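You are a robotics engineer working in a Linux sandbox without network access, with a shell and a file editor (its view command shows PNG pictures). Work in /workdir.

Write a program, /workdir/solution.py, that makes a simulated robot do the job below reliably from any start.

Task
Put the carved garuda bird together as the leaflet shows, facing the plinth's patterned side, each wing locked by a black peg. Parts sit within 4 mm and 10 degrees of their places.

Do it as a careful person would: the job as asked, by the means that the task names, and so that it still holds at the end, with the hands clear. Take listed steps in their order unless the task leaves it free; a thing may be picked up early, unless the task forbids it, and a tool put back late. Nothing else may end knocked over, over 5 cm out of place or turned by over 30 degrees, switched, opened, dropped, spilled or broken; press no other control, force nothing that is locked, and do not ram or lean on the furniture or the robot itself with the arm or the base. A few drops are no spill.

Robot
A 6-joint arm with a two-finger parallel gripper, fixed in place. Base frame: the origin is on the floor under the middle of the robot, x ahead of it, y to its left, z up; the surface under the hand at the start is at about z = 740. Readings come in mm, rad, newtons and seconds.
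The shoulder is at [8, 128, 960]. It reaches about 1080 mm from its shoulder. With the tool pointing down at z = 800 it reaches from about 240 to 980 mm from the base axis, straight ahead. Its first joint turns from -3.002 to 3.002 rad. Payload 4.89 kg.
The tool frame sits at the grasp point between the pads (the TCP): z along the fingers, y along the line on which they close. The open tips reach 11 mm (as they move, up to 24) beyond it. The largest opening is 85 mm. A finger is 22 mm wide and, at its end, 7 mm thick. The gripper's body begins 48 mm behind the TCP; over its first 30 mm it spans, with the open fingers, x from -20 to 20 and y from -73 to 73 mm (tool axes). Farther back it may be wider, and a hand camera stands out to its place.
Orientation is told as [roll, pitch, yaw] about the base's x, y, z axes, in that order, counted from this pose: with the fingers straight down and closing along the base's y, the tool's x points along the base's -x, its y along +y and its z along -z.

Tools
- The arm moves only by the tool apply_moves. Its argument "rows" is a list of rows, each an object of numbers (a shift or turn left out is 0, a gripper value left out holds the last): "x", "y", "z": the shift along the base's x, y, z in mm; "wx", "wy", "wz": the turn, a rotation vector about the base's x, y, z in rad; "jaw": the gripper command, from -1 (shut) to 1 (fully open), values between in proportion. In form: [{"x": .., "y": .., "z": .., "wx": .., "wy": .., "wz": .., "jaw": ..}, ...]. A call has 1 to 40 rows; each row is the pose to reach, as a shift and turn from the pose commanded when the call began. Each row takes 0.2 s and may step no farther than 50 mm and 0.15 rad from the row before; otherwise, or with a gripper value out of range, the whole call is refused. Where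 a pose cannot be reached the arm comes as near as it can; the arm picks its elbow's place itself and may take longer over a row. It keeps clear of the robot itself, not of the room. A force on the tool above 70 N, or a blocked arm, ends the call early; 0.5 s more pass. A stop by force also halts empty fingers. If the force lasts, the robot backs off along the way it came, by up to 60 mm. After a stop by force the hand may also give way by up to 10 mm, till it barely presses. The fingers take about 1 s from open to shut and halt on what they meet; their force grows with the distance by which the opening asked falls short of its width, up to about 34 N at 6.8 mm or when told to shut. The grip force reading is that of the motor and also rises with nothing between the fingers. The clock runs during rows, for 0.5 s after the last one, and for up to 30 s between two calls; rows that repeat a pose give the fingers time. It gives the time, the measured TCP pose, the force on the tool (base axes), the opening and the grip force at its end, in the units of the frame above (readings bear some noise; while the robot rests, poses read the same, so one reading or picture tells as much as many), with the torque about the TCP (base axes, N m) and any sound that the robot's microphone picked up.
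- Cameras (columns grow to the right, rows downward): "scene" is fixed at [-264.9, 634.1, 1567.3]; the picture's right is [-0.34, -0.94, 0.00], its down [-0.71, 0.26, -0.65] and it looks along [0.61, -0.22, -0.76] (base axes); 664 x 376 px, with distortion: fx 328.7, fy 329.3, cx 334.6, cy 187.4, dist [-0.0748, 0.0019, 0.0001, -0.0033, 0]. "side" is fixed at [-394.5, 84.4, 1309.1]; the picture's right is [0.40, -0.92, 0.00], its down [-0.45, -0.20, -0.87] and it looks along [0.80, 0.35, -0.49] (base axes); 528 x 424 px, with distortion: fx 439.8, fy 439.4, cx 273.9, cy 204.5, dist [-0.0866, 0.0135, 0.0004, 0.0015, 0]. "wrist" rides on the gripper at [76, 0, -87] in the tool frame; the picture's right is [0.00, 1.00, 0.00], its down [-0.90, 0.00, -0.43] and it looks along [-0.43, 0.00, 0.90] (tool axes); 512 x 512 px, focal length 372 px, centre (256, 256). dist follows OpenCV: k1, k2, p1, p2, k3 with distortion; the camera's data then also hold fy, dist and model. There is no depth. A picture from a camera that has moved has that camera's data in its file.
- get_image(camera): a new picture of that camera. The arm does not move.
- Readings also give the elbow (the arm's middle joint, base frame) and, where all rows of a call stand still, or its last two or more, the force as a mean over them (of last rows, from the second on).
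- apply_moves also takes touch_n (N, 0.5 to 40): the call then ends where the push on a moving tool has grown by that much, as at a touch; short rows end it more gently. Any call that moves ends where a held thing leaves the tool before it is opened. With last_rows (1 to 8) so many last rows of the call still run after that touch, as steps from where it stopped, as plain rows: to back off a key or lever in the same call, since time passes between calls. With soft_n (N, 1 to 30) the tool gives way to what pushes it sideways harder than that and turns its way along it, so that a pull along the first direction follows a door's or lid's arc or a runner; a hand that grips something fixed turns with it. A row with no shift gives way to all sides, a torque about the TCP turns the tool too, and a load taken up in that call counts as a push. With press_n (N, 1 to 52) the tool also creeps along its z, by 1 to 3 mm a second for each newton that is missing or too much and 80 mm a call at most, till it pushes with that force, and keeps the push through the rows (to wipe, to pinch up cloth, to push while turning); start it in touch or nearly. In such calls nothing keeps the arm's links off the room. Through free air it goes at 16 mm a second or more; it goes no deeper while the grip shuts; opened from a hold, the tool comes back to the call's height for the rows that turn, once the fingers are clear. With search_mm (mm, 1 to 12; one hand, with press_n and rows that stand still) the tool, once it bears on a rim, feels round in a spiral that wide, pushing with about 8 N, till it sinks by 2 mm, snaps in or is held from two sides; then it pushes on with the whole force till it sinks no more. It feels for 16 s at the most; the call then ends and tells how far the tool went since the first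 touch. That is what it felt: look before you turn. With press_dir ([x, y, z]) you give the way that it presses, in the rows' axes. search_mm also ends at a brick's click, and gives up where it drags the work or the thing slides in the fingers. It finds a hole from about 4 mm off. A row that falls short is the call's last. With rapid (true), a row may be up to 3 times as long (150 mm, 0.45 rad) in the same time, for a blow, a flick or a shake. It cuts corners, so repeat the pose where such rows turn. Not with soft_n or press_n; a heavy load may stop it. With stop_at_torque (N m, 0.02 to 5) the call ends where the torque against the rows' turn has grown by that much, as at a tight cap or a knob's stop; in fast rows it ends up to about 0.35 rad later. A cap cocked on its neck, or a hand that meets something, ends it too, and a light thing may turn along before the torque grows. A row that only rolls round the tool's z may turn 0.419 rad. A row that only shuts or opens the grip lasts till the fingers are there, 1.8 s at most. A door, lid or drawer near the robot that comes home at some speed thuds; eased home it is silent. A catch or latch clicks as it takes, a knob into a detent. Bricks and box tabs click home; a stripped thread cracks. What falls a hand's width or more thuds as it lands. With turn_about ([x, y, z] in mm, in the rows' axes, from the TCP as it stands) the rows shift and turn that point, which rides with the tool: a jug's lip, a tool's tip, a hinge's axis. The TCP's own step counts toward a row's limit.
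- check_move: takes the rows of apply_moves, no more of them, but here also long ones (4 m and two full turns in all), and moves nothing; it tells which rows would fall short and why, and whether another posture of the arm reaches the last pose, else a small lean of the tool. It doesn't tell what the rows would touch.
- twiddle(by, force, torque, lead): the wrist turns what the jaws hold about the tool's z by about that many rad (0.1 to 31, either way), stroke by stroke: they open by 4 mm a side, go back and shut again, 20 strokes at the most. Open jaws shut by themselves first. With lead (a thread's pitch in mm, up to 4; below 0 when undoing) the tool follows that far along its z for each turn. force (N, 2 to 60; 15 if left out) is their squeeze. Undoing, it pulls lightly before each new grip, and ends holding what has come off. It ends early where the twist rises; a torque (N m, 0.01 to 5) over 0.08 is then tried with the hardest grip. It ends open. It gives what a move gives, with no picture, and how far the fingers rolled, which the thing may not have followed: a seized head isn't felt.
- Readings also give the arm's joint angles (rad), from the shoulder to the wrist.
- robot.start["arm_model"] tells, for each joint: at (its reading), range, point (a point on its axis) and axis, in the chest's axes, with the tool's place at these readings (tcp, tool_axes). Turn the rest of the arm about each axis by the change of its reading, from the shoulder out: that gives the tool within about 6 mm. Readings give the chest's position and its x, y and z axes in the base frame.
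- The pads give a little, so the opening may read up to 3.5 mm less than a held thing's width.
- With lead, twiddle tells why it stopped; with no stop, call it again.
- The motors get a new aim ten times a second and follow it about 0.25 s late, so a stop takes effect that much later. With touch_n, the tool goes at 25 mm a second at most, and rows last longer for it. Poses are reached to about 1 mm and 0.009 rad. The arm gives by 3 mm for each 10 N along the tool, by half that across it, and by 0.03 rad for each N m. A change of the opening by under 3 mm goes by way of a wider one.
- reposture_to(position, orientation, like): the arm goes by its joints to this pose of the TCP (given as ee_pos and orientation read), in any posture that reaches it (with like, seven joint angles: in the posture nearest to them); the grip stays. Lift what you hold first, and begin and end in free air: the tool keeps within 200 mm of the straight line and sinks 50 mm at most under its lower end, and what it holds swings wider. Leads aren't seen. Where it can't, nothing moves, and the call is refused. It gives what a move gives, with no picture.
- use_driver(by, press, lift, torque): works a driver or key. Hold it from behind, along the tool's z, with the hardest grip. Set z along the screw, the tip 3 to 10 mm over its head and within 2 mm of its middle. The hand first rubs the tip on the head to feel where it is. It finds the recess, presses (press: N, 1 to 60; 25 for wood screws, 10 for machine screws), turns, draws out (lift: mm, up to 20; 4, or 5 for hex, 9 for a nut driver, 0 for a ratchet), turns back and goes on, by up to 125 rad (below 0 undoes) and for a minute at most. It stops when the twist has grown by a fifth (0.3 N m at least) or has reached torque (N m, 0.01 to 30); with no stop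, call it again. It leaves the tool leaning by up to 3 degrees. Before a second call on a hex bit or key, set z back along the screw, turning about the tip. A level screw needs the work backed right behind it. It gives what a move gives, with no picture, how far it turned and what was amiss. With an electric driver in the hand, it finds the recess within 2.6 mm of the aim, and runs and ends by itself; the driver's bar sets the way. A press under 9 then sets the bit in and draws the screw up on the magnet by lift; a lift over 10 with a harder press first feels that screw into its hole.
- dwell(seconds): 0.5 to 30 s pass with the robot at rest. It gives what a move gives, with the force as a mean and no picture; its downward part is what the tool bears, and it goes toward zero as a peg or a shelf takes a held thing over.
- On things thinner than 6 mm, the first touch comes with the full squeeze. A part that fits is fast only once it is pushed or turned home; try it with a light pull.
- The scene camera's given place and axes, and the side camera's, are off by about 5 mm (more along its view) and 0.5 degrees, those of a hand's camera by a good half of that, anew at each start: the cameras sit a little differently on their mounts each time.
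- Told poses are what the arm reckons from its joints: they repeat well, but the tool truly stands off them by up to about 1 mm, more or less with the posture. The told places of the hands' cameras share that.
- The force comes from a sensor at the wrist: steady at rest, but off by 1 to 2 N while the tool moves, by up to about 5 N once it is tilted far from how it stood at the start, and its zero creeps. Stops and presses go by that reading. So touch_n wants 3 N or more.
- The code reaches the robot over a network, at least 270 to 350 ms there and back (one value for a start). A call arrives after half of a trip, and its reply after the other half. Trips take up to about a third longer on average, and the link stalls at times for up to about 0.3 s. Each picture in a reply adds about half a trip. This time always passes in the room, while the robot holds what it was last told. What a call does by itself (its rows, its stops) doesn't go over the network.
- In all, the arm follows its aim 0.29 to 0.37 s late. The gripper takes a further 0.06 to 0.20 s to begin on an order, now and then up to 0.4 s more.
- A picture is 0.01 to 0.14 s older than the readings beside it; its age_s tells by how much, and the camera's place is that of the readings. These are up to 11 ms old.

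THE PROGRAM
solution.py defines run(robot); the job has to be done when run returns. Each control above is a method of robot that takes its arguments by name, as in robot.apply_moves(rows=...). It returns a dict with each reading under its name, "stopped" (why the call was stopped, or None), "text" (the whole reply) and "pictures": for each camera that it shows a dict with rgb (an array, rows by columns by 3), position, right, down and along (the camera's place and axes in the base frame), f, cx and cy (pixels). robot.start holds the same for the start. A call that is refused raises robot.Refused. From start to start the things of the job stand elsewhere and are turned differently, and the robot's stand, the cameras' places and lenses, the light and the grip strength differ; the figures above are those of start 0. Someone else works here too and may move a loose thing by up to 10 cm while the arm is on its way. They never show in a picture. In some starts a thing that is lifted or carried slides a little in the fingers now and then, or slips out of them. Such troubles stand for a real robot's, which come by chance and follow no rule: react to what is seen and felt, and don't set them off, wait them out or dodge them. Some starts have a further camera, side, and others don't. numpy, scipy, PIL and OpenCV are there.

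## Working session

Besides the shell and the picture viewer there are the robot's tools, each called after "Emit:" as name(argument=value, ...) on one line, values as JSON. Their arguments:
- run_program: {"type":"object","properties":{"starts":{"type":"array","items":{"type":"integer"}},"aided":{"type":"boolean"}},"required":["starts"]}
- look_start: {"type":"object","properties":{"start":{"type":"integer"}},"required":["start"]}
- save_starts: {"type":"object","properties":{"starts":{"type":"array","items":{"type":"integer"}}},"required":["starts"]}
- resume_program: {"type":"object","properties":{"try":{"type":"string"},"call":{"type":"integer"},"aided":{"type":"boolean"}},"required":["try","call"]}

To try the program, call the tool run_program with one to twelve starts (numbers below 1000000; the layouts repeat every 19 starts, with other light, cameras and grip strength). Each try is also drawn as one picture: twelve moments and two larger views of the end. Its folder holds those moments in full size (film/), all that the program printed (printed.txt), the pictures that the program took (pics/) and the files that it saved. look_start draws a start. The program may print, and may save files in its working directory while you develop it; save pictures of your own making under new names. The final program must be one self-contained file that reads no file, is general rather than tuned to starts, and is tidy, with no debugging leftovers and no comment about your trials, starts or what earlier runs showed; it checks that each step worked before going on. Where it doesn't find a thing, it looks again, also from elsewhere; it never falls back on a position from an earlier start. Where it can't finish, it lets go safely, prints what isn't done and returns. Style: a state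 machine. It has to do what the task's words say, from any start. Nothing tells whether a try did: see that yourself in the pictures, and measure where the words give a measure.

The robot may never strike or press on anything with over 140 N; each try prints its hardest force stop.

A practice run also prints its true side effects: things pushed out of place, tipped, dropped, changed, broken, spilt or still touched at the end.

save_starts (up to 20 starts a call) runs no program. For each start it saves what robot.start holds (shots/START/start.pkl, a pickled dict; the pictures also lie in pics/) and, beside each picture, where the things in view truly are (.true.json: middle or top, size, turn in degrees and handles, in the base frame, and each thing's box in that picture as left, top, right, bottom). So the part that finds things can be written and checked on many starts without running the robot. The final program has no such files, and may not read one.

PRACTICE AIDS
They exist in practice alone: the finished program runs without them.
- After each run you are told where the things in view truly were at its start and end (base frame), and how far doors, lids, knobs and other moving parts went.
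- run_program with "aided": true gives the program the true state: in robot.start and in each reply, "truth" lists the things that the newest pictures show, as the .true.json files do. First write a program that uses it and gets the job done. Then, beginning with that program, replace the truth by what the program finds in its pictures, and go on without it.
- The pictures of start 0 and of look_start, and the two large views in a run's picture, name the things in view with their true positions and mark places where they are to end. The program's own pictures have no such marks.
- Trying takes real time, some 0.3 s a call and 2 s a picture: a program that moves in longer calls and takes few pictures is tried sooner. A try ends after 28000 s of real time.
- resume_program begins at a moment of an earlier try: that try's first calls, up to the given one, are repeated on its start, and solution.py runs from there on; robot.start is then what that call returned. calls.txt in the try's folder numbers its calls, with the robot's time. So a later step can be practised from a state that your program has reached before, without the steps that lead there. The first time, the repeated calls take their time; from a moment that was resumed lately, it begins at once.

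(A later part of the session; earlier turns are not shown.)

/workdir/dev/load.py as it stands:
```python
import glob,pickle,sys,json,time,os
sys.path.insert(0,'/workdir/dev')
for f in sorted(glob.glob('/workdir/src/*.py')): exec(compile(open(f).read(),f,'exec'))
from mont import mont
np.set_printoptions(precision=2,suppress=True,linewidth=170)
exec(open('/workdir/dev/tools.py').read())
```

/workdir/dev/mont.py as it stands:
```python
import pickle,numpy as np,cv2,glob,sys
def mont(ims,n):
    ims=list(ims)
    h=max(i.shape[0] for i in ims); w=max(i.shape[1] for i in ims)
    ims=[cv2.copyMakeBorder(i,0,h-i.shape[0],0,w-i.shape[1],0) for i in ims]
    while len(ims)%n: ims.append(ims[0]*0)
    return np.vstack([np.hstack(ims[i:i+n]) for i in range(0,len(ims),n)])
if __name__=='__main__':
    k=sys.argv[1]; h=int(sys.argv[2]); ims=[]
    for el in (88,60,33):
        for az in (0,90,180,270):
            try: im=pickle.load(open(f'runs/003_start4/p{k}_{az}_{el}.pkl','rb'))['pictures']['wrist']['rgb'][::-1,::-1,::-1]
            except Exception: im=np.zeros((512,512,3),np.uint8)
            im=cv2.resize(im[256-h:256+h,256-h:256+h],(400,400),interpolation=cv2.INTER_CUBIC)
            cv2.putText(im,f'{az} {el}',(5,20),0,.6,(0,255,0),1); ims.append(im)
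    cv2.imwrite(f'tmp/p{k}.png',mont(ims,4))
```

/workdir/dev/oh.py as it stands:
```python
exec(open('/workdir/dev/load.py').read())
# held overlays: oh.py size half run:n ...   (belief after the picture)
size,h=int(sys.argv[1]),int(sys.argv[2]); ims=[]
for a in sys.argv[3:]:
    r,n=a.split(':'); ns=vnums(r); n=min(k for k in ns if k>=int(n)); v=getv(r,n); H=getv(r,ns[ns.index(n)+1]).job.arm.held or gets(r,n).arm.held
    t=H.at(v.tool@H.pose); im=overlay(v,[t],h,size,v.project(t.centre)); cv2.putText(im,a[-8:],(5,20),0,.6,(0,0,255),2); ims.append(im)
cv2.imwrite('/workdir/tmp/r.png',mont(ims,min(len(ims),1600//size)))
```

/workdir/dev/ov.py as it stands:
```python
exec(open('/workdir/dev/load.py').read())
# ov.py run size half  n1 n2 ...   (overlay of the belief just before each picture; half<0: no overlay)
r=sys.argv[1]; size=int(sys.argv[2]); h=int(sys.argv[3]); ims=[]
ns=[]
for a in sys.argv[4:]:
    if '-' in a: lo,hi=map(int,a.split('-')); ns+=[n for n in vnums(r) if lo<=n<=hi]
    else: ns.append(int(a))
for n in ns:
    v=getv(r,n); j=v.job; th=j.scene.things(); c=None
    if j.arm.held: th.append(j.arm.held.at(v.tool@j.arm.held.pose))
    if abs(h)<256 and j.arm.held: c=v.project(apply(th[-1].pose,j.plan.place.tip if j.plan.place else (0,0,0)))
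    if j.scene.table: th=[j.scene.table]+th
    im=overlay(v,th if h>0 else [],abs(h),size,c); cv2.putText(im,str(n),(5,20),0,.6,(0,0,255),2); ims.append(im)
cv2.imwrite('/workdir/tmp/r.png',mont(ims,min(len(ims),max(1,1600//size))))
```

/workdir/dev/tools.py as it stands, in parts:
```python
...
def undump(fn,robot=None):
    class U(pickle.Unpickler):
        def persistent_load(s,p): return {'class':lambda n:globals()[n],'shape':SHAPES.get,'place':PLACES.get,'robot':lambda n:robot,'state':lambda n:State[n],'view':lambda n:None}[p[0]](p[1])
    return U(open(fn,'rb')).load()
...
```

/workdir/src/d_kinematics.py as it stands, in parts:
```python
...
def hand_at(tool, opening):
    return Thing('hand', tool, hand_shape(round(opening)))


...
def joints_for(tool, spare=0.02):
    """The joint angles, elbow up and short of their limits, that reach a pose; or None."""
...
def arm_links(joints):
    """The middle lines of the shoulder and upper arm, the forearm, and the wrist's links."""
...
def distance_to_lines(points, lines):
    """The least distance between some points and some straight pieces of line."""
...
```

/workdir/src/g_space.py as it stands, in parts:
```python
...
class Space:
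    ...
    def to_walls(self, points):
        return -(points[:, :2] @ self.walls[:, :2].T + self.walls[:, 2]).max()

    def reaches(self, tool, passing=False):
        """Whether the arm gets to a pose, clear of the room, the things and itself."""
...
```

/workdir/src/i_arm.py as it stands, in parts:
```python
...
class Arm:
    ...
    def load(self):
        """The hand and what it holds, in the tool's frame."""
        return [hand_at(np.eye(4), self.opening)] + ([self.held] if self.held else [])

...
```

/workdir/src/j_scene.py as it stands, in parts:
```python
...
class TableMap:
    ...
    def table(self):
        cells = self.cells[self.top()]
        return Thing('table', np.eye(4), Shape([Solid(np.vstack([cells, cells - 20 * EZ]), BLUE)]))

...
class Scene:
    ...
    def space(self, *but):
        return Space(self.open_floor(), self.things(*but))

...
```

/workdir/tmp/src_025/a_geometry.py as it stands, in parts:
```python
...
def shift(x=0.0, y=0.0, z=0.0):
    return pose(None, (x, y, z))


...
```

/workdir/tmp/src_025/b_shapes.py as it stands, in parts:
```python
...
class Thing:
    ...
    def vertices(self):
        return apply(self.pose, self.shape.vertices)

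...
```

View /workdir/tmp/r.png

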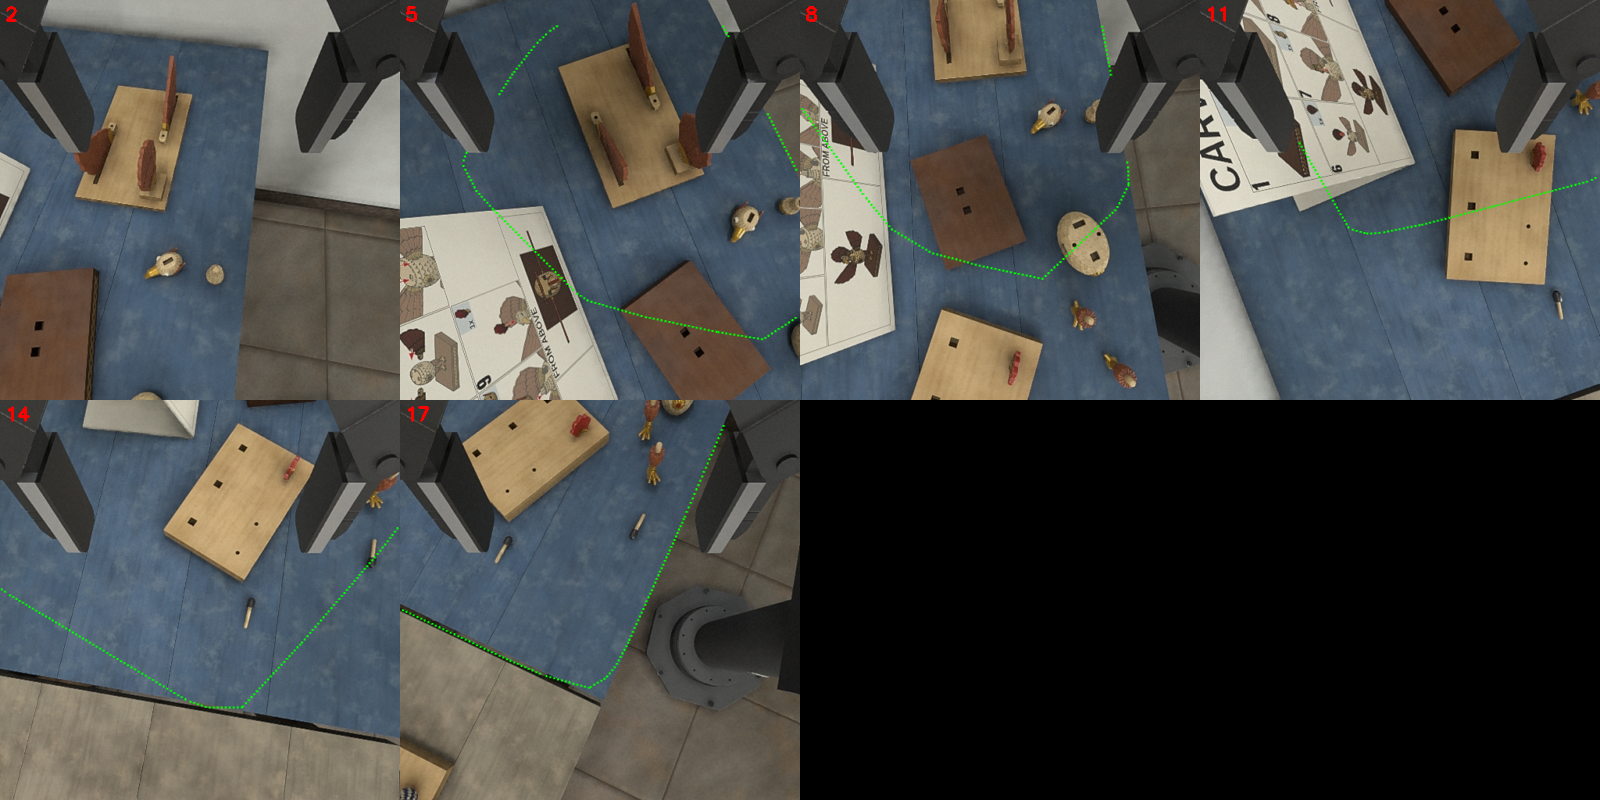

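```bash
cd /workdir && cat src/e_pictures.py src/f_finding.py
```

```text
# ----------------------------------------------------------------------------
# Pictures, and what they should show.
# ----------------------------------------------------------------------------

# Each paint runs along a line in the plane of log(red / green) and log(blue / green).
PAINTS = np.array([[(-0.15, 0.14), (-0.28, 0.26)], [(0.14, -0.26), (0.27, -0.47)],
                   [(0.29, -0.20), (0.40, -0.38)], [(0.43, -0.21), (0.64, -0.54)],
                   [(0.50, -0.02), (1.10, -0.13)], [(0.20, -0.63), (0.40, -1.30)],
                   [(0.00, 0.01), (0.07, -0.08)]])
TABLE_HUE = np.array([-0.17, 0.17])
HUE_STEP = 0.012


def ramp(values, zero, one):
    return np.clip((values - zero) / (one - zero), 0, 1)


def hues_of(rgb):
    logs = np.log(cv2.GaussianBlur(rgb.astype(np.float32), (0, 0), 0.7) + 4)
    return logs[..., ::2] - logs[..., 1:2]


def colour_cast(rgb):
    """How far the camera shifts hues, judged by the blue table."""
    hues = hues_of(rgb)
    blue = hues[(hues[..., 1] - hues[..., 0] > 0.15) & (rgb[..., 1] > 50)]
    return np.median(blue, axis=0) - TABLE_HUE if len(blue) > 2000 else np.zeros(2)


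@functools.cache
def paint_table():
    """For a grid of hues, how likely each paint is."""
    steps = (np.arange(256) - 127.5) * HUE_STEP
    hues = np.stack(np.meshgrid(steps, steps, indexing='ij'), -1)[:, :, None] - PAINTS[:, 0]
    spans = PAINTS[:, 1] - PAINTS[:, 0]
    along = np.clip((hues * spans).sum(-1) / (spans ** 2).sum(-1), 0, 1)
    squares = ((hues - along[..., None] * spans) ** 2).sum(-1)
    weights = (1 + squares / 0.12 ** 2) ** -3.0
    return (weights / weights.sum(-1, keepdims=True)).astype(np.float32)


def colour_maps(rgb, cast):
    """For each pixel, from 0 to 255, how well it suits each colour of the shapes."""
    hues = hues_of(rgb) - cast
    index = np.clip(hues / HUE_STEP + 128, 0, 255).astype(int)
    *paints, grey = np.moveaxis(paint_table()[index[..., 0], index[..., 1]], -1, 0)
    light = cv2.GaussianBlur(rgb[..., 0].astype(np.float32), (0, 0), 0.7)
    around = cv2.morphologyEx(light, cv2.MORPH_CLOSE, np.ones((45, 45), np.uint8))
    # Red and black take on some of the hue of wood nearby; in full light, wood is nearly white.
    paints[RED] = paints[RED] + paints[RUSSET] * ramp(hues[..., 0], 0.5, 0.72)
    warmth = hues[..., 0] - hues[..., 1]
    tinted = paints[WOOD] * ramp(warmth, 0.62, 0.42) * ramp(light / (around + 1), 0.5, 0.35)
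    paints[WOOD] = paints[WOOD] - tinted + grey * ramp(light, 210, 235) * ramp(warmth, 0.03, 0.12)
    grey = grey + tinted
    white, other = grey * ramp(light, 80, 120), 0.7 * (1 - paints[BLUE])
    maps = [*paints, grey * ramp(light, 130, 80), white,
            ramp(light / (around + 1), 0.8, 0.55) * (1 - paints[BLUE]),
            paints[BROWN] + paints[WOOD] + paints[GOLD],
            other + 0.3 * white, other, np.ones_like(light)]
    return (np.stack(maps, -1) * 255).astype(np.uint8).reshape(-1, len(maps))


class View:
    """A picture by the hand's camera, with the pose that it was taken from."""

    def __init__(self, picture, opening, mount, cast):
        self.rgb = picture['rgb']
        self.height, self.width = self.rgb.shape[:2]
        self.focal, self.middle = picture['f'], np.array([picture['cx'], picture['cy']]) - 0.5
        axes = Rotation.from_matrix(np.c_[picture['right'], picture['down'], picture['along']])
        self.tool = pose(axes.as_matrix(), picture['position']) @ inverse(CAMERA_MOUNT)
        self.hand = hand_at(self.tool, opening)
        self.pose = self.tool @ mount
        self.maps = colour_maps(self.rgb, cast)

    @property
    def eye(self):
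        return self.pose[:3, 3]

    def local(self, points):
        return (points - self.eye) @ self.pose[:3, :3]

    def pixels(self, local):
        return local[..., :2] / np.maximum(local[..., 2:], 1) * self.focal + self.middle

    def project(self, points):
        return self.pixels(self.local(points))

    def index(self, pixels):
        """The nearest pixels' numbers; 0, a pixel that is never used, if out of the picture."""
        column, row = np.moveaxis((pixels + 0.5).astype(np.int32), -1, 0)
        inside = (column > 0) & (column < self.width) & (row > 0) & (row < self.height)
        return (row * self.width + column) * inside

    def suits(self, index, colours):
        return self.maps.take(index * self.maps.shape[1] + colours) * np.float32(1 / 255)

    def grain(self):
        """For each pixel, how clear an edge it lies on, as a vector at twice the edge's angle."""
        logs = np.log(cv2.GaussianBlur(self.rgb.astype(np.float32), (0, 0), 0.8) + 25)
        down, right = np.gradient(logs, axis=(0, 1))
        doubled = np.stack([right ** 2 - down ** 2, 2 * right * down], -1).sum(2)
        slope = np.sqrt(np.linalg.norm(doubled, axis=-1)) + 1e-6
        return doubled / (slope * (cv2.GaussianBlur(slope, (0, 0), 2.2) + 0.02))[..., None]

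    def sample(self, pixels):
        return cv2.remap(self.rgb, pixels.astype(np.float32), None, cv2.INTER_CUBIC,
                         borderMode=cv2.BORDER_REPLICATE).astype(np.float32)


class Canvas:
    """What a view shows if some things are where they are thought to be."""

    NEAREST = 5.0

    def __init__(self, view, things):
        self.view = view
        self.depth = np.full((view.height, view.width), 1e4, np.float32)
        self.colour = np.full(self.depth.shape, ROOM, np.uint8)
        self.draw(view.hand)
        self.depth = cv2.erode(self.depth, np.ones((5, 5), np.uint8))
        self.depth[0, 0] = -1e4
        self.colour[self.depth < 1e4] = HAND
        for thing in things:
            self.draw(thing)

    def plus(self, thing):
        canvas = copy.copy(self)
        canvas.depth, canvas.colour = self.depth.copy(), self.colour.copy()
        canvas.draw(thing)
        return canvas

    def draw(self, thing):
        view = self.view
        frame = inverse(view.pose) @ thing.pose
        eye = inverse(frame)[:3, 3]
        for piece in thing.shape.pieces:
            rows, columns = self.covered(apply(frame, piece.ends))
            planes = piece.planes[piece.front(eye)]
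            if len(rows) and len(planes):
                slopes = -planes[:, :3] @ frame[:3, :3].T / (planes @ np.r_[eye, 1])[:, None]
                rays = (np.array([columns, rows]) - view.middle[:, None]) / view.focal
                nearness = (slopes[:, :2] @ rays + slopes[:, 2:]).min(0)
                depth = 1 / np.maximum(nearness, 1 / apply(frame, piece.vertices)[:, 2].max())
                seen = depth < self.depth[rows, columns]
                self.depth[rows[seen], columns[seen]] = depth[seen]
                self.colour[rows[seen], columns[seen]] = piece.colour

    def covered(self, ends):
        """The rows and columns of the pixels within a convex piece, given its edges."""
        ahead = ends[..., 2] > self.NEAREST
        a, b = np.moveaxis(ends[ahead[:, 0] != ahead[:, 1]], 1, 0)
        cuts = a + (b - a) * (self.NEAREST - a[:, 2:]) / (b - a)[:, 2:]
        corners = self.view.pixels(np.vstack([ends[ahead], cuts]))
        low = np.maximum(corners.min(0, initial=1e6), 0).astype(int)
        size = np.minimum(corners.max(0, initial=-2) + 2, self.depth.shape[::-1]).astype(int) - low
        if size.min() <= 0:
            return (), ()
        mask = np.zeros(size[::-1], np.uint8)
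        cv2.fillConvexPoly(mask, cv2.convexHull(((corners - low) * 8).astype(np.int32)), 1, shift=3)
        return rows + low[1], columns + low[0]

    def surplus(self, index, colours):
        """By how much some colours suit some pixels better than those drawn there."""
        return self.view.suits(index, colours) - self.view.suits(index, self.colour.take(index))

    def shows(self, local, slack=4.0):
        """The pixel numbers of points in the camera's axes, and whether each can be seen."""
        index = self.view.index(self.view.pixels(local))
        return index, self.depth.take(index) > local[..., 2] - slack


class Outline:
    """Points along the edges by which a thing stands out in a view."""

    def __init__(self, thing, backdrop, spacing=3.0):
        self.view = view = backdrop.view
        eye = apply(inverse(thing.pose), view.eye)
        edges = [piece.outline(eye) for piece in thing.shape.pieces]
        counts = [len(ends) for ends in edges]
        colours = np.repeat([piece.colour for piece in thing.shape.pieces], counts)
        hubs = np.repeat([piece.vertices.mean(0) for piece in thing.shape.pieces], counts, axis=0)
        ends, hubs = apply(thing.pose, np.vstack(edges)), apply(thing.pose, hubs)
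        spans = np.diff(view.project(ends), axis=1)[:, 0]
        lengths = np.minimum(np.linalg.norm(spans, axis=1), view.width)
        stations = np.arange(spacing / 2, lengths.sum(), spacing)
        edge = np.searchsorted(np.cumsum(lengths), stations)
        share = ((np.cumsum(lengths)[edge] - stations) / lengths[edge])[:, None]
        points = ends[edge, 0] * share + ends[edge, 1] * (1 - share)
        local = view.local(points)
        pixels, depth = view.pixels(local), local[:, 2]
        normals = unit(spans[edge, ::-1] * (1, -1))
        normals *= np.sign(((pixels - view.project(hubs[edge])) * normals).sum(1))[:, None]

        canvas = backdrop.plus(thing)
        inner, outer = view.index(pixels - 1.5 * normals), view.index(pixels + 2 * normals)
        inside, outside = canvas.colour.take(inner), canvas.colour.take(outer)
        behind = canvas.depth.take(outer) - depth
        slack = 1 + 4 * depth / view.focal
        keep = ((inside == colours[edge]) & (outside != HAND) & (behind > -slack)
                & ((inside != outside) | (behind > 2 * slack)))
        self.points, self.pixels, self.normals = points[keep], pixels[keep], normals[keep]
        self.inside, self.outside = inside[keep], outside[keep]

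    def measure(self, reach):
        """How many pixels farther out the picture has each edge, and how sure that is."""
        view, count = self.view, len(self.points)
        if not count:
            return np.zeros(0), np.zeros(0)
        steps = np.arange(-reach - 3, reach + 3.1, 0.5)
        line = self.pixels[:, None] + self.normals[:, None] * steps[:, None]
        along = (self.normals[:, ::-1] * (1, -1))[:, None]
        shades = sum(view.sample(line + k * along) for k in (-1, 0, 1)) / 3
        slope = np.linalg.norm(ndimage.gaussian_filter1d(shades, 1.2, axis=1, order=1), axis=2)
        index = view.index(line)
        lead = view.suits(index, self.inside[:, None]) - view.suits(index, self.outside[:, None])
        change = ramp(np.roll(lead, 5, axis=1) - np.roll(lead, -5, axis=1), 0.1, 0.8)
        change[self.inside == self.outside] = 0.3 if reach < 4 else 0.0
        peaks = (slope >= np.roll(slope, 1, axis=1)) & (slope > np.roll(slope, -1, axis=1))
        sure = peaks * change * ramp(slope, 1, 4) * (np.abs(steps) <= reach)
        best = (sure * np.sqrt(slope) * np.exp(-0.5 * (steps / reach) ** 2)).argmax(1)
        before, peak, after = (slope[np.arange(count), best + k] for k in (-1, 0, 1))
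        fine = 0.25 * (before - after) / np.minimum(before - 2 * peak + after, -1e-6)
        return steps[best] + np.clip(fine, -0.5, 0.5), sure[np.arange(count), best]

    def rates(self, pivot):
        """Pixels that each edge moves outward for a shift, and for a turn about the pivot."""
        local = self.view.local(self.points)
        inward = (self.normals * local[:, :2]).sum(1) / local[:, 2]
        rate = np.c_[self.normals, -inward] * self.view.focal / local[:, 2:]
        rate = rate @ self.view.pose[:3, :3].T
        return np.c_[rate, np.cross(self.points - pivot, rate)]


# ----------------------------------------------------------------------------
# Finding things: a coarse search by colours, then a close fit to edges.
# ----------------------------------------------------------------------------

LEAST_LIKENESS = 0.55


class Guess:
    """A thing's expected pose, and how far it may be off in the axes of some frame."""

    def __init__(self, thing, mm=10.0, degrees=20.0, frame=None):
        self.thing = thing
        self.frame = shift(*thing.centre) if frame is None else frame
        self.spread = np.r_[np.broadcast_to(mm, 3), np.broadcast_to(degrees, 3) * DEG]
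        self.axes = np.kron(np.eye(2), self.frame[:3, :3])

    def moved(self, change):
        motion = shift(*change[:3]) @ turn(change[3:])
        return self.thing.at(self.frame @ motion @ inverse(self.frame) @ self.thing.pose)


def standing(thing, mm=10.0, degrees=20.0):
    """The guess that a thing stands upright, on the table or in its holder."""
    frame = upright(thing.centre, yaw_of(thing.pose)) @ shift(*-thing.shape.centre)
    frame[2, 3] = TABLE_Z + HEIGHT_IN_HOLDER.get(thing.kind, 0)
    return Guess(thing.at(frame), (mm, mm, 0.1), (0.05, 0.05, degrees), frame)


def evidence(outline, reach):
    """An outline's offsets and weights. Its errors go together, so a long one counts no more."""
    offsets, sure = outline.measure(reach)
    return offsets, sure * 25 / (25 + sure.sum())


def robust_step(rates, offsets, sure, scale, change, spread):
    """The step that brings edges onto the picture's, heeding neither strays nor wild moves."""
    step = np.zeros(len(change))
    for _ in range(5):
        weights = sure / (1 + ((offsets - rates @ step) / scale) ** 2)
        matrix = rates.T @ (rates * weights[:, None]) + np.diag(spread ** -2.0)
        step = np.linalg.solve(matrix, rates.T @ (weights * offsets) - change / spread ** 2)
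    return step


def fit(guess, backdrops, reaches=(7, 5, 3, 2)):
    """The thing, moved from the guess till its outline lies on the pictures' edges."""
    change = np.zeros(6)
    for reach in reaches:
        outlines = [Outline(guess.moved(change), backdrop) for backdrop in backdrops]
        pivot = apply(guess.frame, change[:3])
        rates = np.vstack([outline.rates(pivot) for outline in outlines]) @ guess.axes
        offsets, sure = np.hstack([evidence(outline, reach) for outline in outlines])
        change += robust_step(rates, offsets, sure, reach / 3, change, guess.spread)
    return guess.moved(change)


def likeness(thing, backdrops):
    """From 0 to 1, how well the pictures show both the thing's colours and its edges."""
    points, normals, colours, _ = thing.shape.skin(1500)
    points, normals = apply(thing.pose, points), normals @ thing.pose[:3, :3].T
    suits, found = [], []
    for backdrop in backdrops:
        view = backdrop.view
        index, seen = backdrop.plus(thing).shows(view.local(points), 2.0)
        seen &= (unit(view.eye - points) * normals).sum(1) > 0.3
        suits.extend(view.suits(index, colours)[seen])
        outline = Outline(thing, backdrop)
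        offsets, sure = outline.measure(3)
        found.extend((sure / (1 + (offsets / 2) ** 2))[outline.inside != outline.outside])
    return np.sqrt(sum(suits) / (len(suits) + 5) * sum(found) / (len(found) + 3))


def best_fit(guesses, backdrops, enough=1.0):
    """The best of the fits from some guesses and its likeness, or the first that is good enough."""
    best, most = None, -1.0
    for guess in guesses:
        thing = fit(guess, backdrops)
        merit = likeness(thing, backdrops)
        if merit > most:
            best, most = thing, merit
        if most > enough:
            break
    return best, most


def gains(shape, rotations, centres, backdrops, count):
    """For many poses of a shape: the area, in square mm, that it explains in the pictures."""
    points, normals, colours, area = shape.skin(count)
    points, normals = (points - shape.centre).astype(np.float32), normals.astype(np.float32)
    total = np.zeros(len(centres))
    for backdrop in backdrops:
        view = backdrop.view
        turns = (np.swapaxes(rotations, 1, 2) @ view.pose[:3, :3]).astype(np.float32)
        middles = view.local(centres).astype(np.float32)
        index, seen = backdrop.shows(points @ turns + middles[:, None])
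        facing = np.maximum(-np.einsum('nij,nj->ni', turns, unit(middles)) @ normals.T, 0)
        total += (backdrop.surplus(index, colours) * seen * facing).sum(1)
    return total * area


def likely_spots(shape, backdrops, spots, count):
    """The few of these spots where the pictures show most of a shape's colours unexplained."""
    colours = shape.skin(1500)[2]
    total, seen_in = np.zeros(len(spots)), np.full(len(spots), 0.7)
    for backdrop in backdrops:
        view = backdrop.view
        index, seen = backdrop.shows(view.local(spots))
        if not seen.any():
            continue
        size = int(0.8 * shape.radius * view.focal / np.median(view.local(spots[seen])[:, 2]))
        for colour in set(colours) - {HOLE, PATTERN, WHITE}:
            spare = ramp(backdrop.surplus(np.arange(len(view.maps)), colour), 0.4, 0.9)
            spare = cv2.blur(cv2.blur(spare.reshape(view.height, -1), (size, size)), (size, size))
            total += np.sqrt(np.mean(colours == colour) * np.abs(spare.take(index))) * seen
        seen_in += seen
    merit, chosen = total / seen_in, []
    while len(chosen) < count and merit.max() > 0.03:
        chosen.append(spots[merit.argmax()])
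        merit[np.linalg.norm((spots - chosen[-1])[:, :2], axis=1) < 0.8 * shape.radius] = 0
    return chosen


@functools.cache
def trial_rotations(level):
    """Rotations spread over all ways to lie, or over all ways to stand level."""
    ups = [EZ] if level else [up for up in itertools.product((-1, 0, 1), repeat=3) if any(up)]
    return np.array([(turn(yaw * DEG * EZ) @ turn(turn_onto(unit(up), EZ)))[:3, :3]
                     for up in ups for yaw in range(0, 360, 15)])


def climb(kind, rotations, centres, backdrops, sizes, count):
    """Better many poses at once by ever smaller random steps; gives them best first."""
    shape, random, tries = SHAPES[kind], np.random.default_rng(0), 16
    free = np.array([1, 1, 0, 0, 0, 1]) if kind in FURNITURE else np.ones(6)
    for size in sizes:
        steps = random.normal(size=(len(centres), tries, 6)) * size * free
        steps *= random.random(steps.shape) < 0.6
        steps[:, 0] = 0
        steps = steps.reshape(-1, 6)
        rotations = Rotation.from_rotvec(steps[:, 3:]).as_matrix() @ np.repeat(rotations, tries, 0)
        centres = np.repeat(centres, tries, 0) + steps[:, :3] * shape.radius / 2
        lowest = (rotations[:, 2] @ (shape.vertices - shape.centre).T).min(1)
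        centres[:, 2] = np.maximum(centres[:, 2], TABLE_Z - 1 - lowest)
        merit = gains(shape, rotations, centres, backdrops, count)
        best = merit.reshape(-1, tries).argmax(1) + np.arange(0, len(merit), tries)
        best = best[np.argsort(-merit[best])]
        rotations, centres = rotations[best], centres[best]
    return rotations, centres


def rough_poses(kind, backdrops, spot):
    """A few things of a kind near a spot, in the poses that suit the pictures' colours best."""
    shape = SHAPES[kind]
    rotations = trial_rotations(kind in FURNITURE)
    centres = np.tile(spot, (len(rotations), 1))
    best = np.argsort(-gains(shape, rotations, centres, backdrops, 150))[:48]
    rotations, centres = climb(kind, rotations[best], centres[best], backdrops, [0.25] * 5, 150)
    rotations, centres = climb(kind, rotations[:12], centres[:12], backdrops,
                               np.geomspace(0.2, 0.02, 12), 400)
    return [Thing(kind, pose(rotation, centre) @ shift(*-shape.centre))
            for rotation, centre in zip(rotations, centres)]


def gain_of(thing, backdrops):
    return gains(thing.shape, thing.pose[None, :3, :3], thing.centre[None], backdrops, 1500)[0]


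HALF_TURNS = [np.pi * axis for axis in (EX, EY, EZ)]
LOOK_ALIKE_TURNS = {'plinth': [np.pi * EZ], 'leg holder': [np.pi * EZ],
                    'wing holder': [np.pi * EZ], 'body': HALF_TURNS,
                    'leg': [angle * DEG * EZ for angle in (-25, 25)],
                    'neck': [angle * DEG * EZ for angle in (18, 36, 54, 72)],
                    'crest': [angle * DEG * EY for angle in (-80, -40, 40, 80)],
                    'head': [angle * DEG * EY for angle in (-30, 30, 180)]}
LOOK_ALIKE_SHIFTS = {'leaflet': (-50, -25, 25, 50)}


def settle(thing, backdrops):
    """Fit a thing freely; if it then stands upright, fit it as standing."""
    if thing.kind in FURNITURE:
        return fit(standing(thing), backdrops, (12, 7, 5, 3))
    thing = fit(Guess(thing), backdrops)
    guess = standing(thing)
    if tilt_of(thing.pose) < 6 * DEG and length(guess.thing.centre - thing.centre) < 2.5:
        thing = fit(guess, backdrops, (3, 2))
    return thing


def best_look_alike(thing, backdrops):
    """Of a pose and those that are easily taken for it, the one that fits best."""
    motions = [np.eye(4), *[shift(x) for x in LOOK_ALIKE_SHIFTS.get(thing.kind, ())],
               *[turn(vector, thing.shape.centre) for vector in LOOK_ALIKE_TURNS.get(thing.kind, ())]]
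    fits = [settle(thing.at(thing.pose @ motion), backdrops) for motion in motions]
    return max(fits, key=lambda other: likeness(other, backdrops))


def showing(backdrops, point, count=4):
    """The backdrops whose views have a point nearest to their middles."""
    inside = [backdrop for backdrop in backdrops if backdrop.view.index(backdrop.view.project(point))]
    return sorted(inside, key=lambda backdrop: -unit(backdrop.view.local(point))[2])[:count]


def best_of(kind, candidates, backdrops, hints=()):
    """Of some roughly placed things, the one that explains most once it is fitted; or None."""
    rough, enough = [], 0.04 * SHAPES[kind].radius ** 2
    for thing in (*hints, *candidates):
        near = showing(backdrops, thing.centre)
        rough.append((max(gain_of(thing, near) / (len(near) + 0.5), enough * (thing in hints)), thing, near))
    best, most = None, enough * LEAST_LIKENESS ** 3
    for gain, thing, near in sorted(rough, key=lambda entry: -entry[0]):
        if gain > most:
            thing = best_look_alike(thing, near)
            merit = likeness(thing, near)
            if merit > (0.4 if kind in FURNITURE else LEAST_LIKENESS) and gain * merit ** 3 > most:
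                best, most = thing, gain * merit ** 3
    return best


def search(kind, backdrops, places, hints=()):
    """A thing of a kind, over one of these places or like one of the hints; or None."""
    def roughly_at(some):
        return [rough_poses(kind, showing(backdrops, spot), spot)[0] for spot in some]

    shape = SHAPES[kind]
    heights = [shape.centre[2]] if kind in FURNITURE else np.arange(5, 30 + shape.radius, 10)
    spots = likely_spots(shape, backdrops, np.vstack([places + z * EZ for z in heights]), 10)
    return (best_of(kind, roughly_at(spots[:4]), backdrops, hints)
            or best_of(kind, roughly_at(spots[4:]), backdrops))


class HeldPart(Thing):
    """A part in the tool's frame, followed by the edges that it showed when it was gripped."""

    # A slide: mm down, across and between the pads; degrees about their normal; twist; roll.
    FINE_STEP = np.array([0.4, 0.4, 0.3, 0.8, 3, 2])

    def __init__(self, part, point, backdrop):
        view = backdrop.view
        super().__init__(part.kind, inverse(view.tool) @ part.pose)
        self.pinch, self.up = apply(self.pose, point), view.tool[2, :3]

        depth, grain = backdrop.plus(part).depth, view.grain()
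        depth[depth >= backdrop.depth] = 1e4
        depth = np.where(depth < 1e4, depth, cv2.erode(depth, None))
        clearness = np.linalg.norm(grain, axis=-1) * (depth < 1e4)
        rows, columns = np.nonzero(clearness > 0.4)
        best = np.argsort((0.7 * grain[..., 0] - clearness)[rows, columns])[:900]
        rows, columns = rows[best], columns[best]
        rays = np.c_[(np.c_[columns, rows] - view.middle) / view.focal, np.ones(len(rows))]

        # The shape's own outline stands in for what a holder hides.
        outline = Outline(part, Canvas(view, []), 2.0)
        x, y = outline.normals.T
        weights = np.where(backdrop.shows(view.local(outline.points), 1.0)[1], 1.5, 6.0)
        self.marks = apply(inverse(part.pose),
                           np.vstack([apply(view.pose, rays * depth[rows, columns, None]), outline.points]))
        self.grain = np.vstack([grain[rows, columns], np.c_[x * x - y * y, 2 * x * y] * weights[:, None]])
        self.grain *= 0.65 - 0.35 * unit(self.grain)[:, :1]

    def track(self, backdrop):
        """Find how the part has slid since it was last seen; gives how well it matches then."""
        def motions(slides):
            turns = Rotation.from_rotvec(slides[:, 3:4] * DEG * EY) * Rotation.from_rotvec(slides[:, 4:] @ spins)
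            return turns.as_matrix(), self.pinch + slides[:, :3] @ np.array([down, across, EY])

        def merits(slides):
            rotations, positions = motions(slides)
            local = (marks @ (np.swapaxes(rotations, 1, 2) @ camera[:3, :3].T).astype(np.float32)
                     + apply(camera, positions)[:, None].astype(np.float32))
            found = cv2.remap(grain, view.pixels(local).astype(np.float32), None, cv2.INTER_LINEAR)
            return (found.reshape(len(slides), -1) @ wanted.ravel()
                    - 0.02 * np.linalg.norm(slides / (6, 6, 2, 10, 10, 10), axis=1)
                    - 0.02 * (slides[:, 1] / (0.5 + swing * np.abs(slides[:, 0]))) ** 2
                    - 0.04 * (self.kind == 'peg') * np.abs(np.linalg.norm(local[:, ::20].mean(1), axis=1) - distance))

        def best_among(slides):
            slides = np.unique(np.array(slides) * free, axis=0)
            return slides[np.concatenate([merits(some) for some in np.array_split(slides, 1 + len(slides) // 200)]).argmax()]

        view = backdrop.view
        camera, grain = inverse(view.pose) @ view.tool, view.grain()
        down = -unit((self.up + view.tool[2, :3]) * (1, 0, 1))
        across, spins = np.cross(EY, down), np.array([self.pose[:3, 2], np.cross(EY, self.pose[:3, 2])]) * DEG
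        free = np.array([1, 1, 1, 1, self.kind in TWISTING, self.kind in ROLLING])
        swing = 0.1 + abs(self.up @ across)
        seen = backdrop.shows(apply(camera @ self.pose, self.marks), 1.0)[1]
        if seen.sum() < 30:
            return 0.0
        marks = (apply(self.pose, self.marks[seen]) - self.pinch).astype(np.float32)
        wanted = (self.grain[seen] / np.linalg.norm(self.grain[seen], axis=1).sum()).astype(np.float32)
        # A change of light makes the thin peg look smaller or larger, as a change of distance does.
        distance = length(apply(camera, marks[::20].mean(0) + self.pinch))
        flat = np.array([(far, aside, 0, angle, 0, 0) for far in np.arange(-1.8, 13, 0.6)
                         for aside in np.arange(-4, 4.1, 0.8) if abs(aside) < 0.7 + swing * abs(far)
                         for angle in np.arange(-24, 24.1, 1.2)])
        skew = np.array([(0, 0, between, 0, twist, roll) for between in (-0.8, 0, 0.8)
                         for twist in range(-18, 19, 3) for roll in range(-18, 19, 3)])
        fine = np.array(list(itertools.product((0, -1, 1), repeat=6))) * self.FINE_STEP
        found = []
        for sweeps in ((flat, skew, flat), (skew, flat, skew)) if self.kind in TWISTING else ((flat,),):
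            best = np.zeros(6)
            for steps in sweeps:
                best = best_among(best * ~steps.any(0) + steps)
            for size in (1, 1, 0.5, 0.5, 0.25, 0.25):
                best = best_among(best + fine * size)
            found.append(best)
        best = best_among(found)
        (rotation,), (position,) = motions(best[None])
        self.pose, self.up = pose(rotation, position) @ shift(*-self.pinch) @ self.pose, view.tool[2, :3]
        return merits(best[None])[0]
```

```bash
cd /workdir && python3 dev/ov.py 028_start0 400 256 273-278
```

```text
(no output)
```

View /workdir/tmp/r.png

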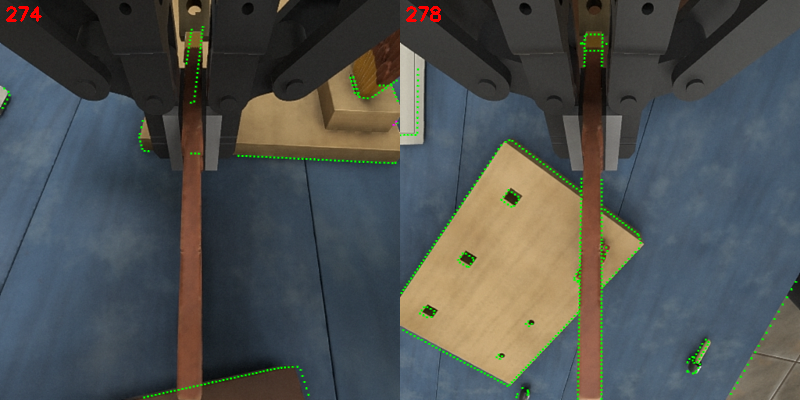

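```bash
cd /workdir && python3 dev/ov.py 028_start16 400 256 347-366; cat dev/load.py | head -30; cat > /tmp/a.py <<'E'
exec(open('/workdir/dev/load.py').read())
import glob
f=sorted(glob.glob('runs/028_start16/s/0368*'))[0]; print(f)
j=undump(f,None)['job']; A=j.arm.aim; sp=j.scene.space()
print(A, joints_for(A,0), sp.reaches(A), sp.reaches(A,True))
for T in (A,A@shift(z=-30),shift(z=30)@A):
    q=joints_for(T,0); print(q)
    if q is None: continue
    links=arm_links(q); wrist=links[4:].reshape(-1,3); hand=hand_at(T,85).vertices
    print(sp.to_walls(wrist)-60, sp.to_walls(hand)-15, distance_to_lines(hand, links[:3]) - 65,distance_to_lines(wrist, links[:3]) - 110,distance_to_lines(hand, links[3:4]) - 45,distance_to_lines(sp.sparse, links[3:]) - 45)
print(j.scene.table.vertices[:, :2].min(0), j.scene.table.vertices[:, :2].max(0))
E
python3 /tmp/a.py
```

```text
import glob,pickle,sys,json,time,os
sys.path.insert(0,'/workdir/dev')
for f in sorted(glob.glob('/workdir/src/*.py')): exec(compile(open(f).read(),f,'exec'))
from mont import mont
np.set_printoptions(precision=2,suppress=True,linewidth=170)
exec(open('/workdir/dev/tools.py').read())
runs/028_start16/s/0368_CHOOSE.pkl
[[  0.89  -0.21   0.41 -54.88]
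 [ -0.2   -0.98  -0.07 620.72]
 [  0.42  -0.02  -0.91 848.15]
 [  0.     0.     0.     1.  ]] [ 1.7   0.61  1.59  2.06  1.98 -1.2 ] False False
[ 1.7   0.61  1.59  2.06  1.98 -1.2 ]
2.1284064699414103 20.922216352478358 379.64551105347977 259.7100278900207 46.49599894781713 226.95427473998473
[ 1.71  0.58  1.54  1.98  1.98 -1.18]
-10.314393379816522 8.479416502720312 380.7360773913928 259.2478873590412 46.38065775905501 256.94420577281375
[ 1.7   0.57  1.56  1.99  1.98 -1.2 ]
2.1284064699414103 20.922216352478358 380.58199121543913 259.31361016664033 46.4959989478171 254.58787229295206
[-190.  180.] [1090. 1060.]
```

View /workdir/tmp/r.png

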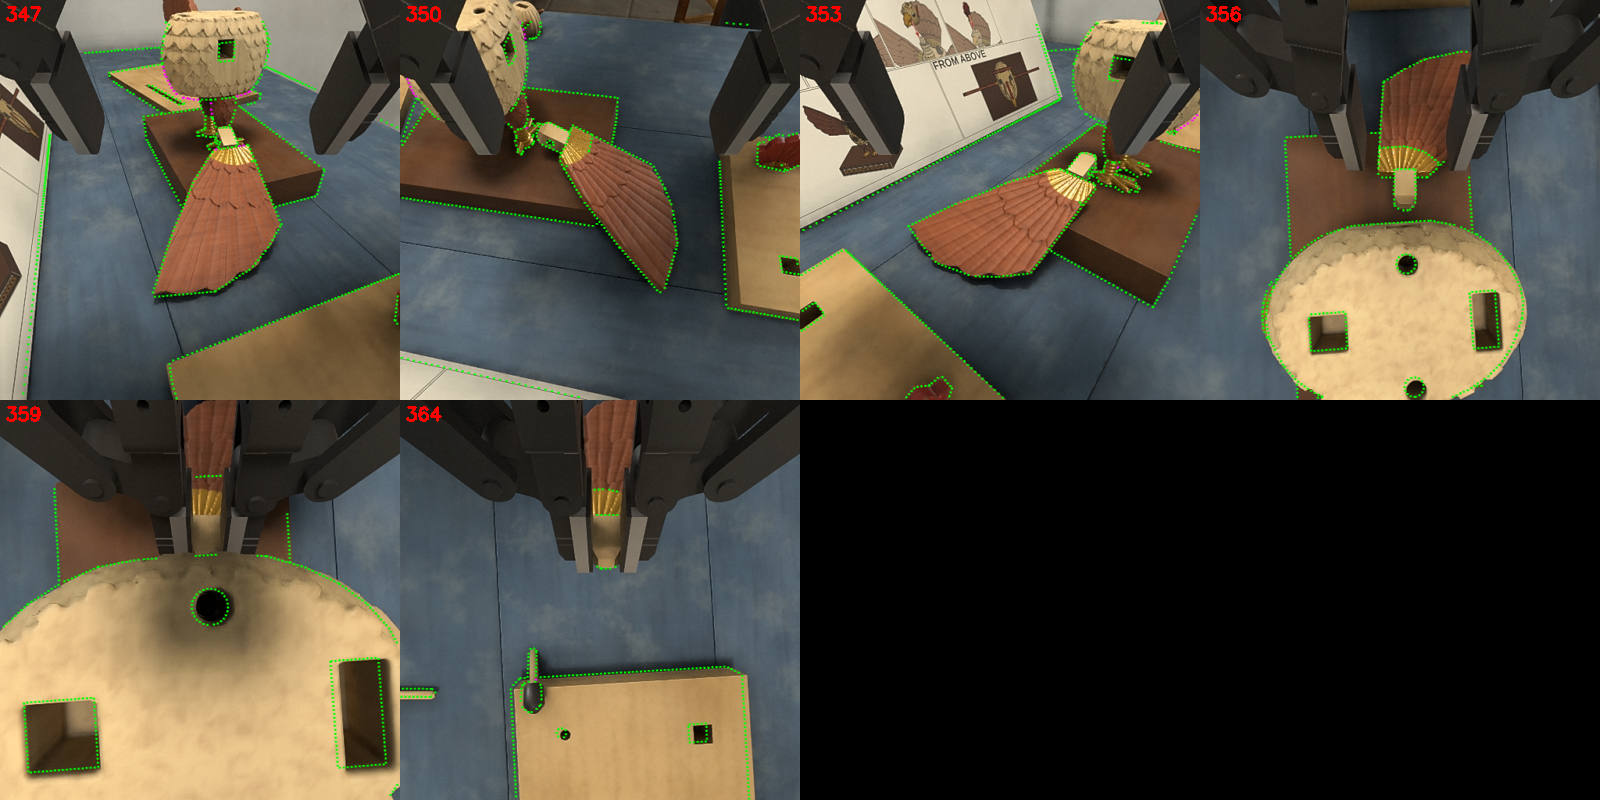

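```bash
cd /workdir && python3 dev/oh.py 400 256 028_start2:303 028_start2:306 028_start2:309 028_start2:319 028_start14:242 028_start14:245 028_start14:248 028_start14:258; grep -n "peg" runs/028_start2/log.txt | grep -E "HAVE|review|locate" | awk '{print $1,$2,$3,$4,$5,$6,$7,$8,$9,$10,$11}' | cut -c1-110 | head -50
```

```text
95: best 0.83 [review 1] peg [ 7.8 460.3 747. ]
96: best 0.83 [review 1] peg [281.8 631. 747. ] yaw
111: HAVE peg [ 7.8 460.3 747. ] yaw 36.4 tilt
112: HAVE peg [281.8 631. 747. ] yaw -7.2 tilt 91.5
121: best 0.75 [review 1] peg [ 6. 459.5 747. ]
152: best 0.23 [review 1] peg [281. 621.1 747.1] yaw -5.1
175: HAVE peg [ 6. 459.5 747. ] yaw 35.9 tilt
177: HAVE peg [338.6 694.9 746.4] yaw 2.8 tilt 84.2 |
193: HAVE peg [ 6. 459.5 747. ] yaw 35.9 tilt
195: HAVE peg [338.6 694.9 746.4] yaw 2.8 tilt 84.2 |
207: best 0.67 [review 1] peg [ 7.6 460.5 746.9] yaw
208: best 0.81 [review 1] peg [337.9 693.6 746.3] yaw 2.3
256: best 0.77 [review 1] peg [338.8 694.7 746.3] yaw 3.0
266: best 0.82 [review 1] peg [337.5 693.2 746.2] yaw 2.5
317: best 0.81 [review 1] peg [337.5 695.7 746.2] yaw 2.7
328: best 0.67 [review 1] peg [ 5.4 460.4 747. ]
329: best 0.76 [review 1] peg [338.1 696.5 746.2] yaw 3.6
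395: HAVE peg [ 5.4 460.4 747. ] yaw 35.9 tilt
396: HAVE peg [338.1 696.5 746.2] yaw 3.6 tilt 84.5 |
413: HAVE peg [ 5.4 460.4 747. ] yaw 35.9 tilt
414: HAVE peg [338.1 696.5 746.2] yaw 3.6 tilt 84.5 |
431: HAVE peg [ 5.4 460.4 747. ] yaw 35.9 tilt
432: HAVE peg [338.1 696.5 746.2] yaw 3.6 tilt 84.5 |
502: best 0.78 [review 1] peg [337.7 695. 746.1] yaw 2.5
686: like 0.85 [locate] peg [ 7.1 460.1 745.9] yaw 30.5
687: like 0.86 [locate] peg [ 7.1 460.1 745.9] yaw -57.4
767: like 0.84 [locate] peg [338.3 695.4 745. ] yaw -0.0
768: like 0.83 [locate] peg [338.3 695.4 744.9] yaw -15.9 tilt
785: like 0.83 [locate] peg [338.3 695.3 745. ] yaw -7.2
786: like 0.84 [locate] peg [338.4 695.4 744.9] yaw -20.6 tilt
803: like 0.84 [locate] peg [338.3 695.5 745.1] yaw -21.8 tilt
804: like 0.84 [locate] peg [338.2 695.5 745.2] yaw -77.8 tilt
821: like 0.84 [locate] peg [338.3 695.4 744.8] yaw -18.2 tilt
822: like 0.84 [locate] peg [338.3 695.3 744.9] yaw -31.9 tilt
839: like 0.84 [locate] peg [338.2 695.4 744.9] yaw -40.5 tilt
840: like 0.84 [locate] peg [338.2 695.4 744.9] yaw -21.7 tilt
857: like 0.85 [locate] peg [338.4 695.2 744.6] yaw -38.4 tilt
858: like 0.84 [locate] peg [338.4 695.2 744.6] yaw -23.8 tilt
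875: like 0.84 [locate] peg [338.3 695.4 744.8] yaw -36.5 tilt
876: like 0.83 [locate] peg [338.2 695.4 744.8] yaw -82.4 tilt
893: like 0.83 [locate] peg [338.4 695.4 744.8] yaw -40.3 tilt
894: like 0.83 [locate] peg [338.3 695.4 744.8] yaw -29.5 tilt
911: like 0.83 [locate] peg [338.4 695.4 745. ] yaw -42.2
912: like 0.84 [locate] peg [338.4 695.4 744.9] yaw -25.4 tilt
929: like 0.84 [locate] peg [338.3 695.5 745. ] yaw -26.5
930: like 0.84 [locate] peg [338.4 695.5 744.9] yaw -30.6 tilt
947: like 0.84 [locate] peg [338.3 695.4 744.7] yaw -31.9 tilt
948: like 0.82 [locate] peg [338.3 695.4 744.8] yaw 165.7 tilt
965: like 0.84 [locate] peg [338.2 695.3 744.9] yaw -32.8 tilt
966: like 0.82 [locate] peg [338.3 695.3 744.9] yaw -45.0 tiltTraceback (most recent call last):
  File "/workdir/dev/oh.py", line 6, in <module>
    t=H.at(v.tool@H.pose); im=overlay(v,[t],h,size,v.project(t.centre)); cv2.putText(im,a[-8:],(5,20),0,.6,(0,0,255),2); ims.append(im)
      ^^^^
AttributeError: 'NoneType' object has no attribute 'at'
```

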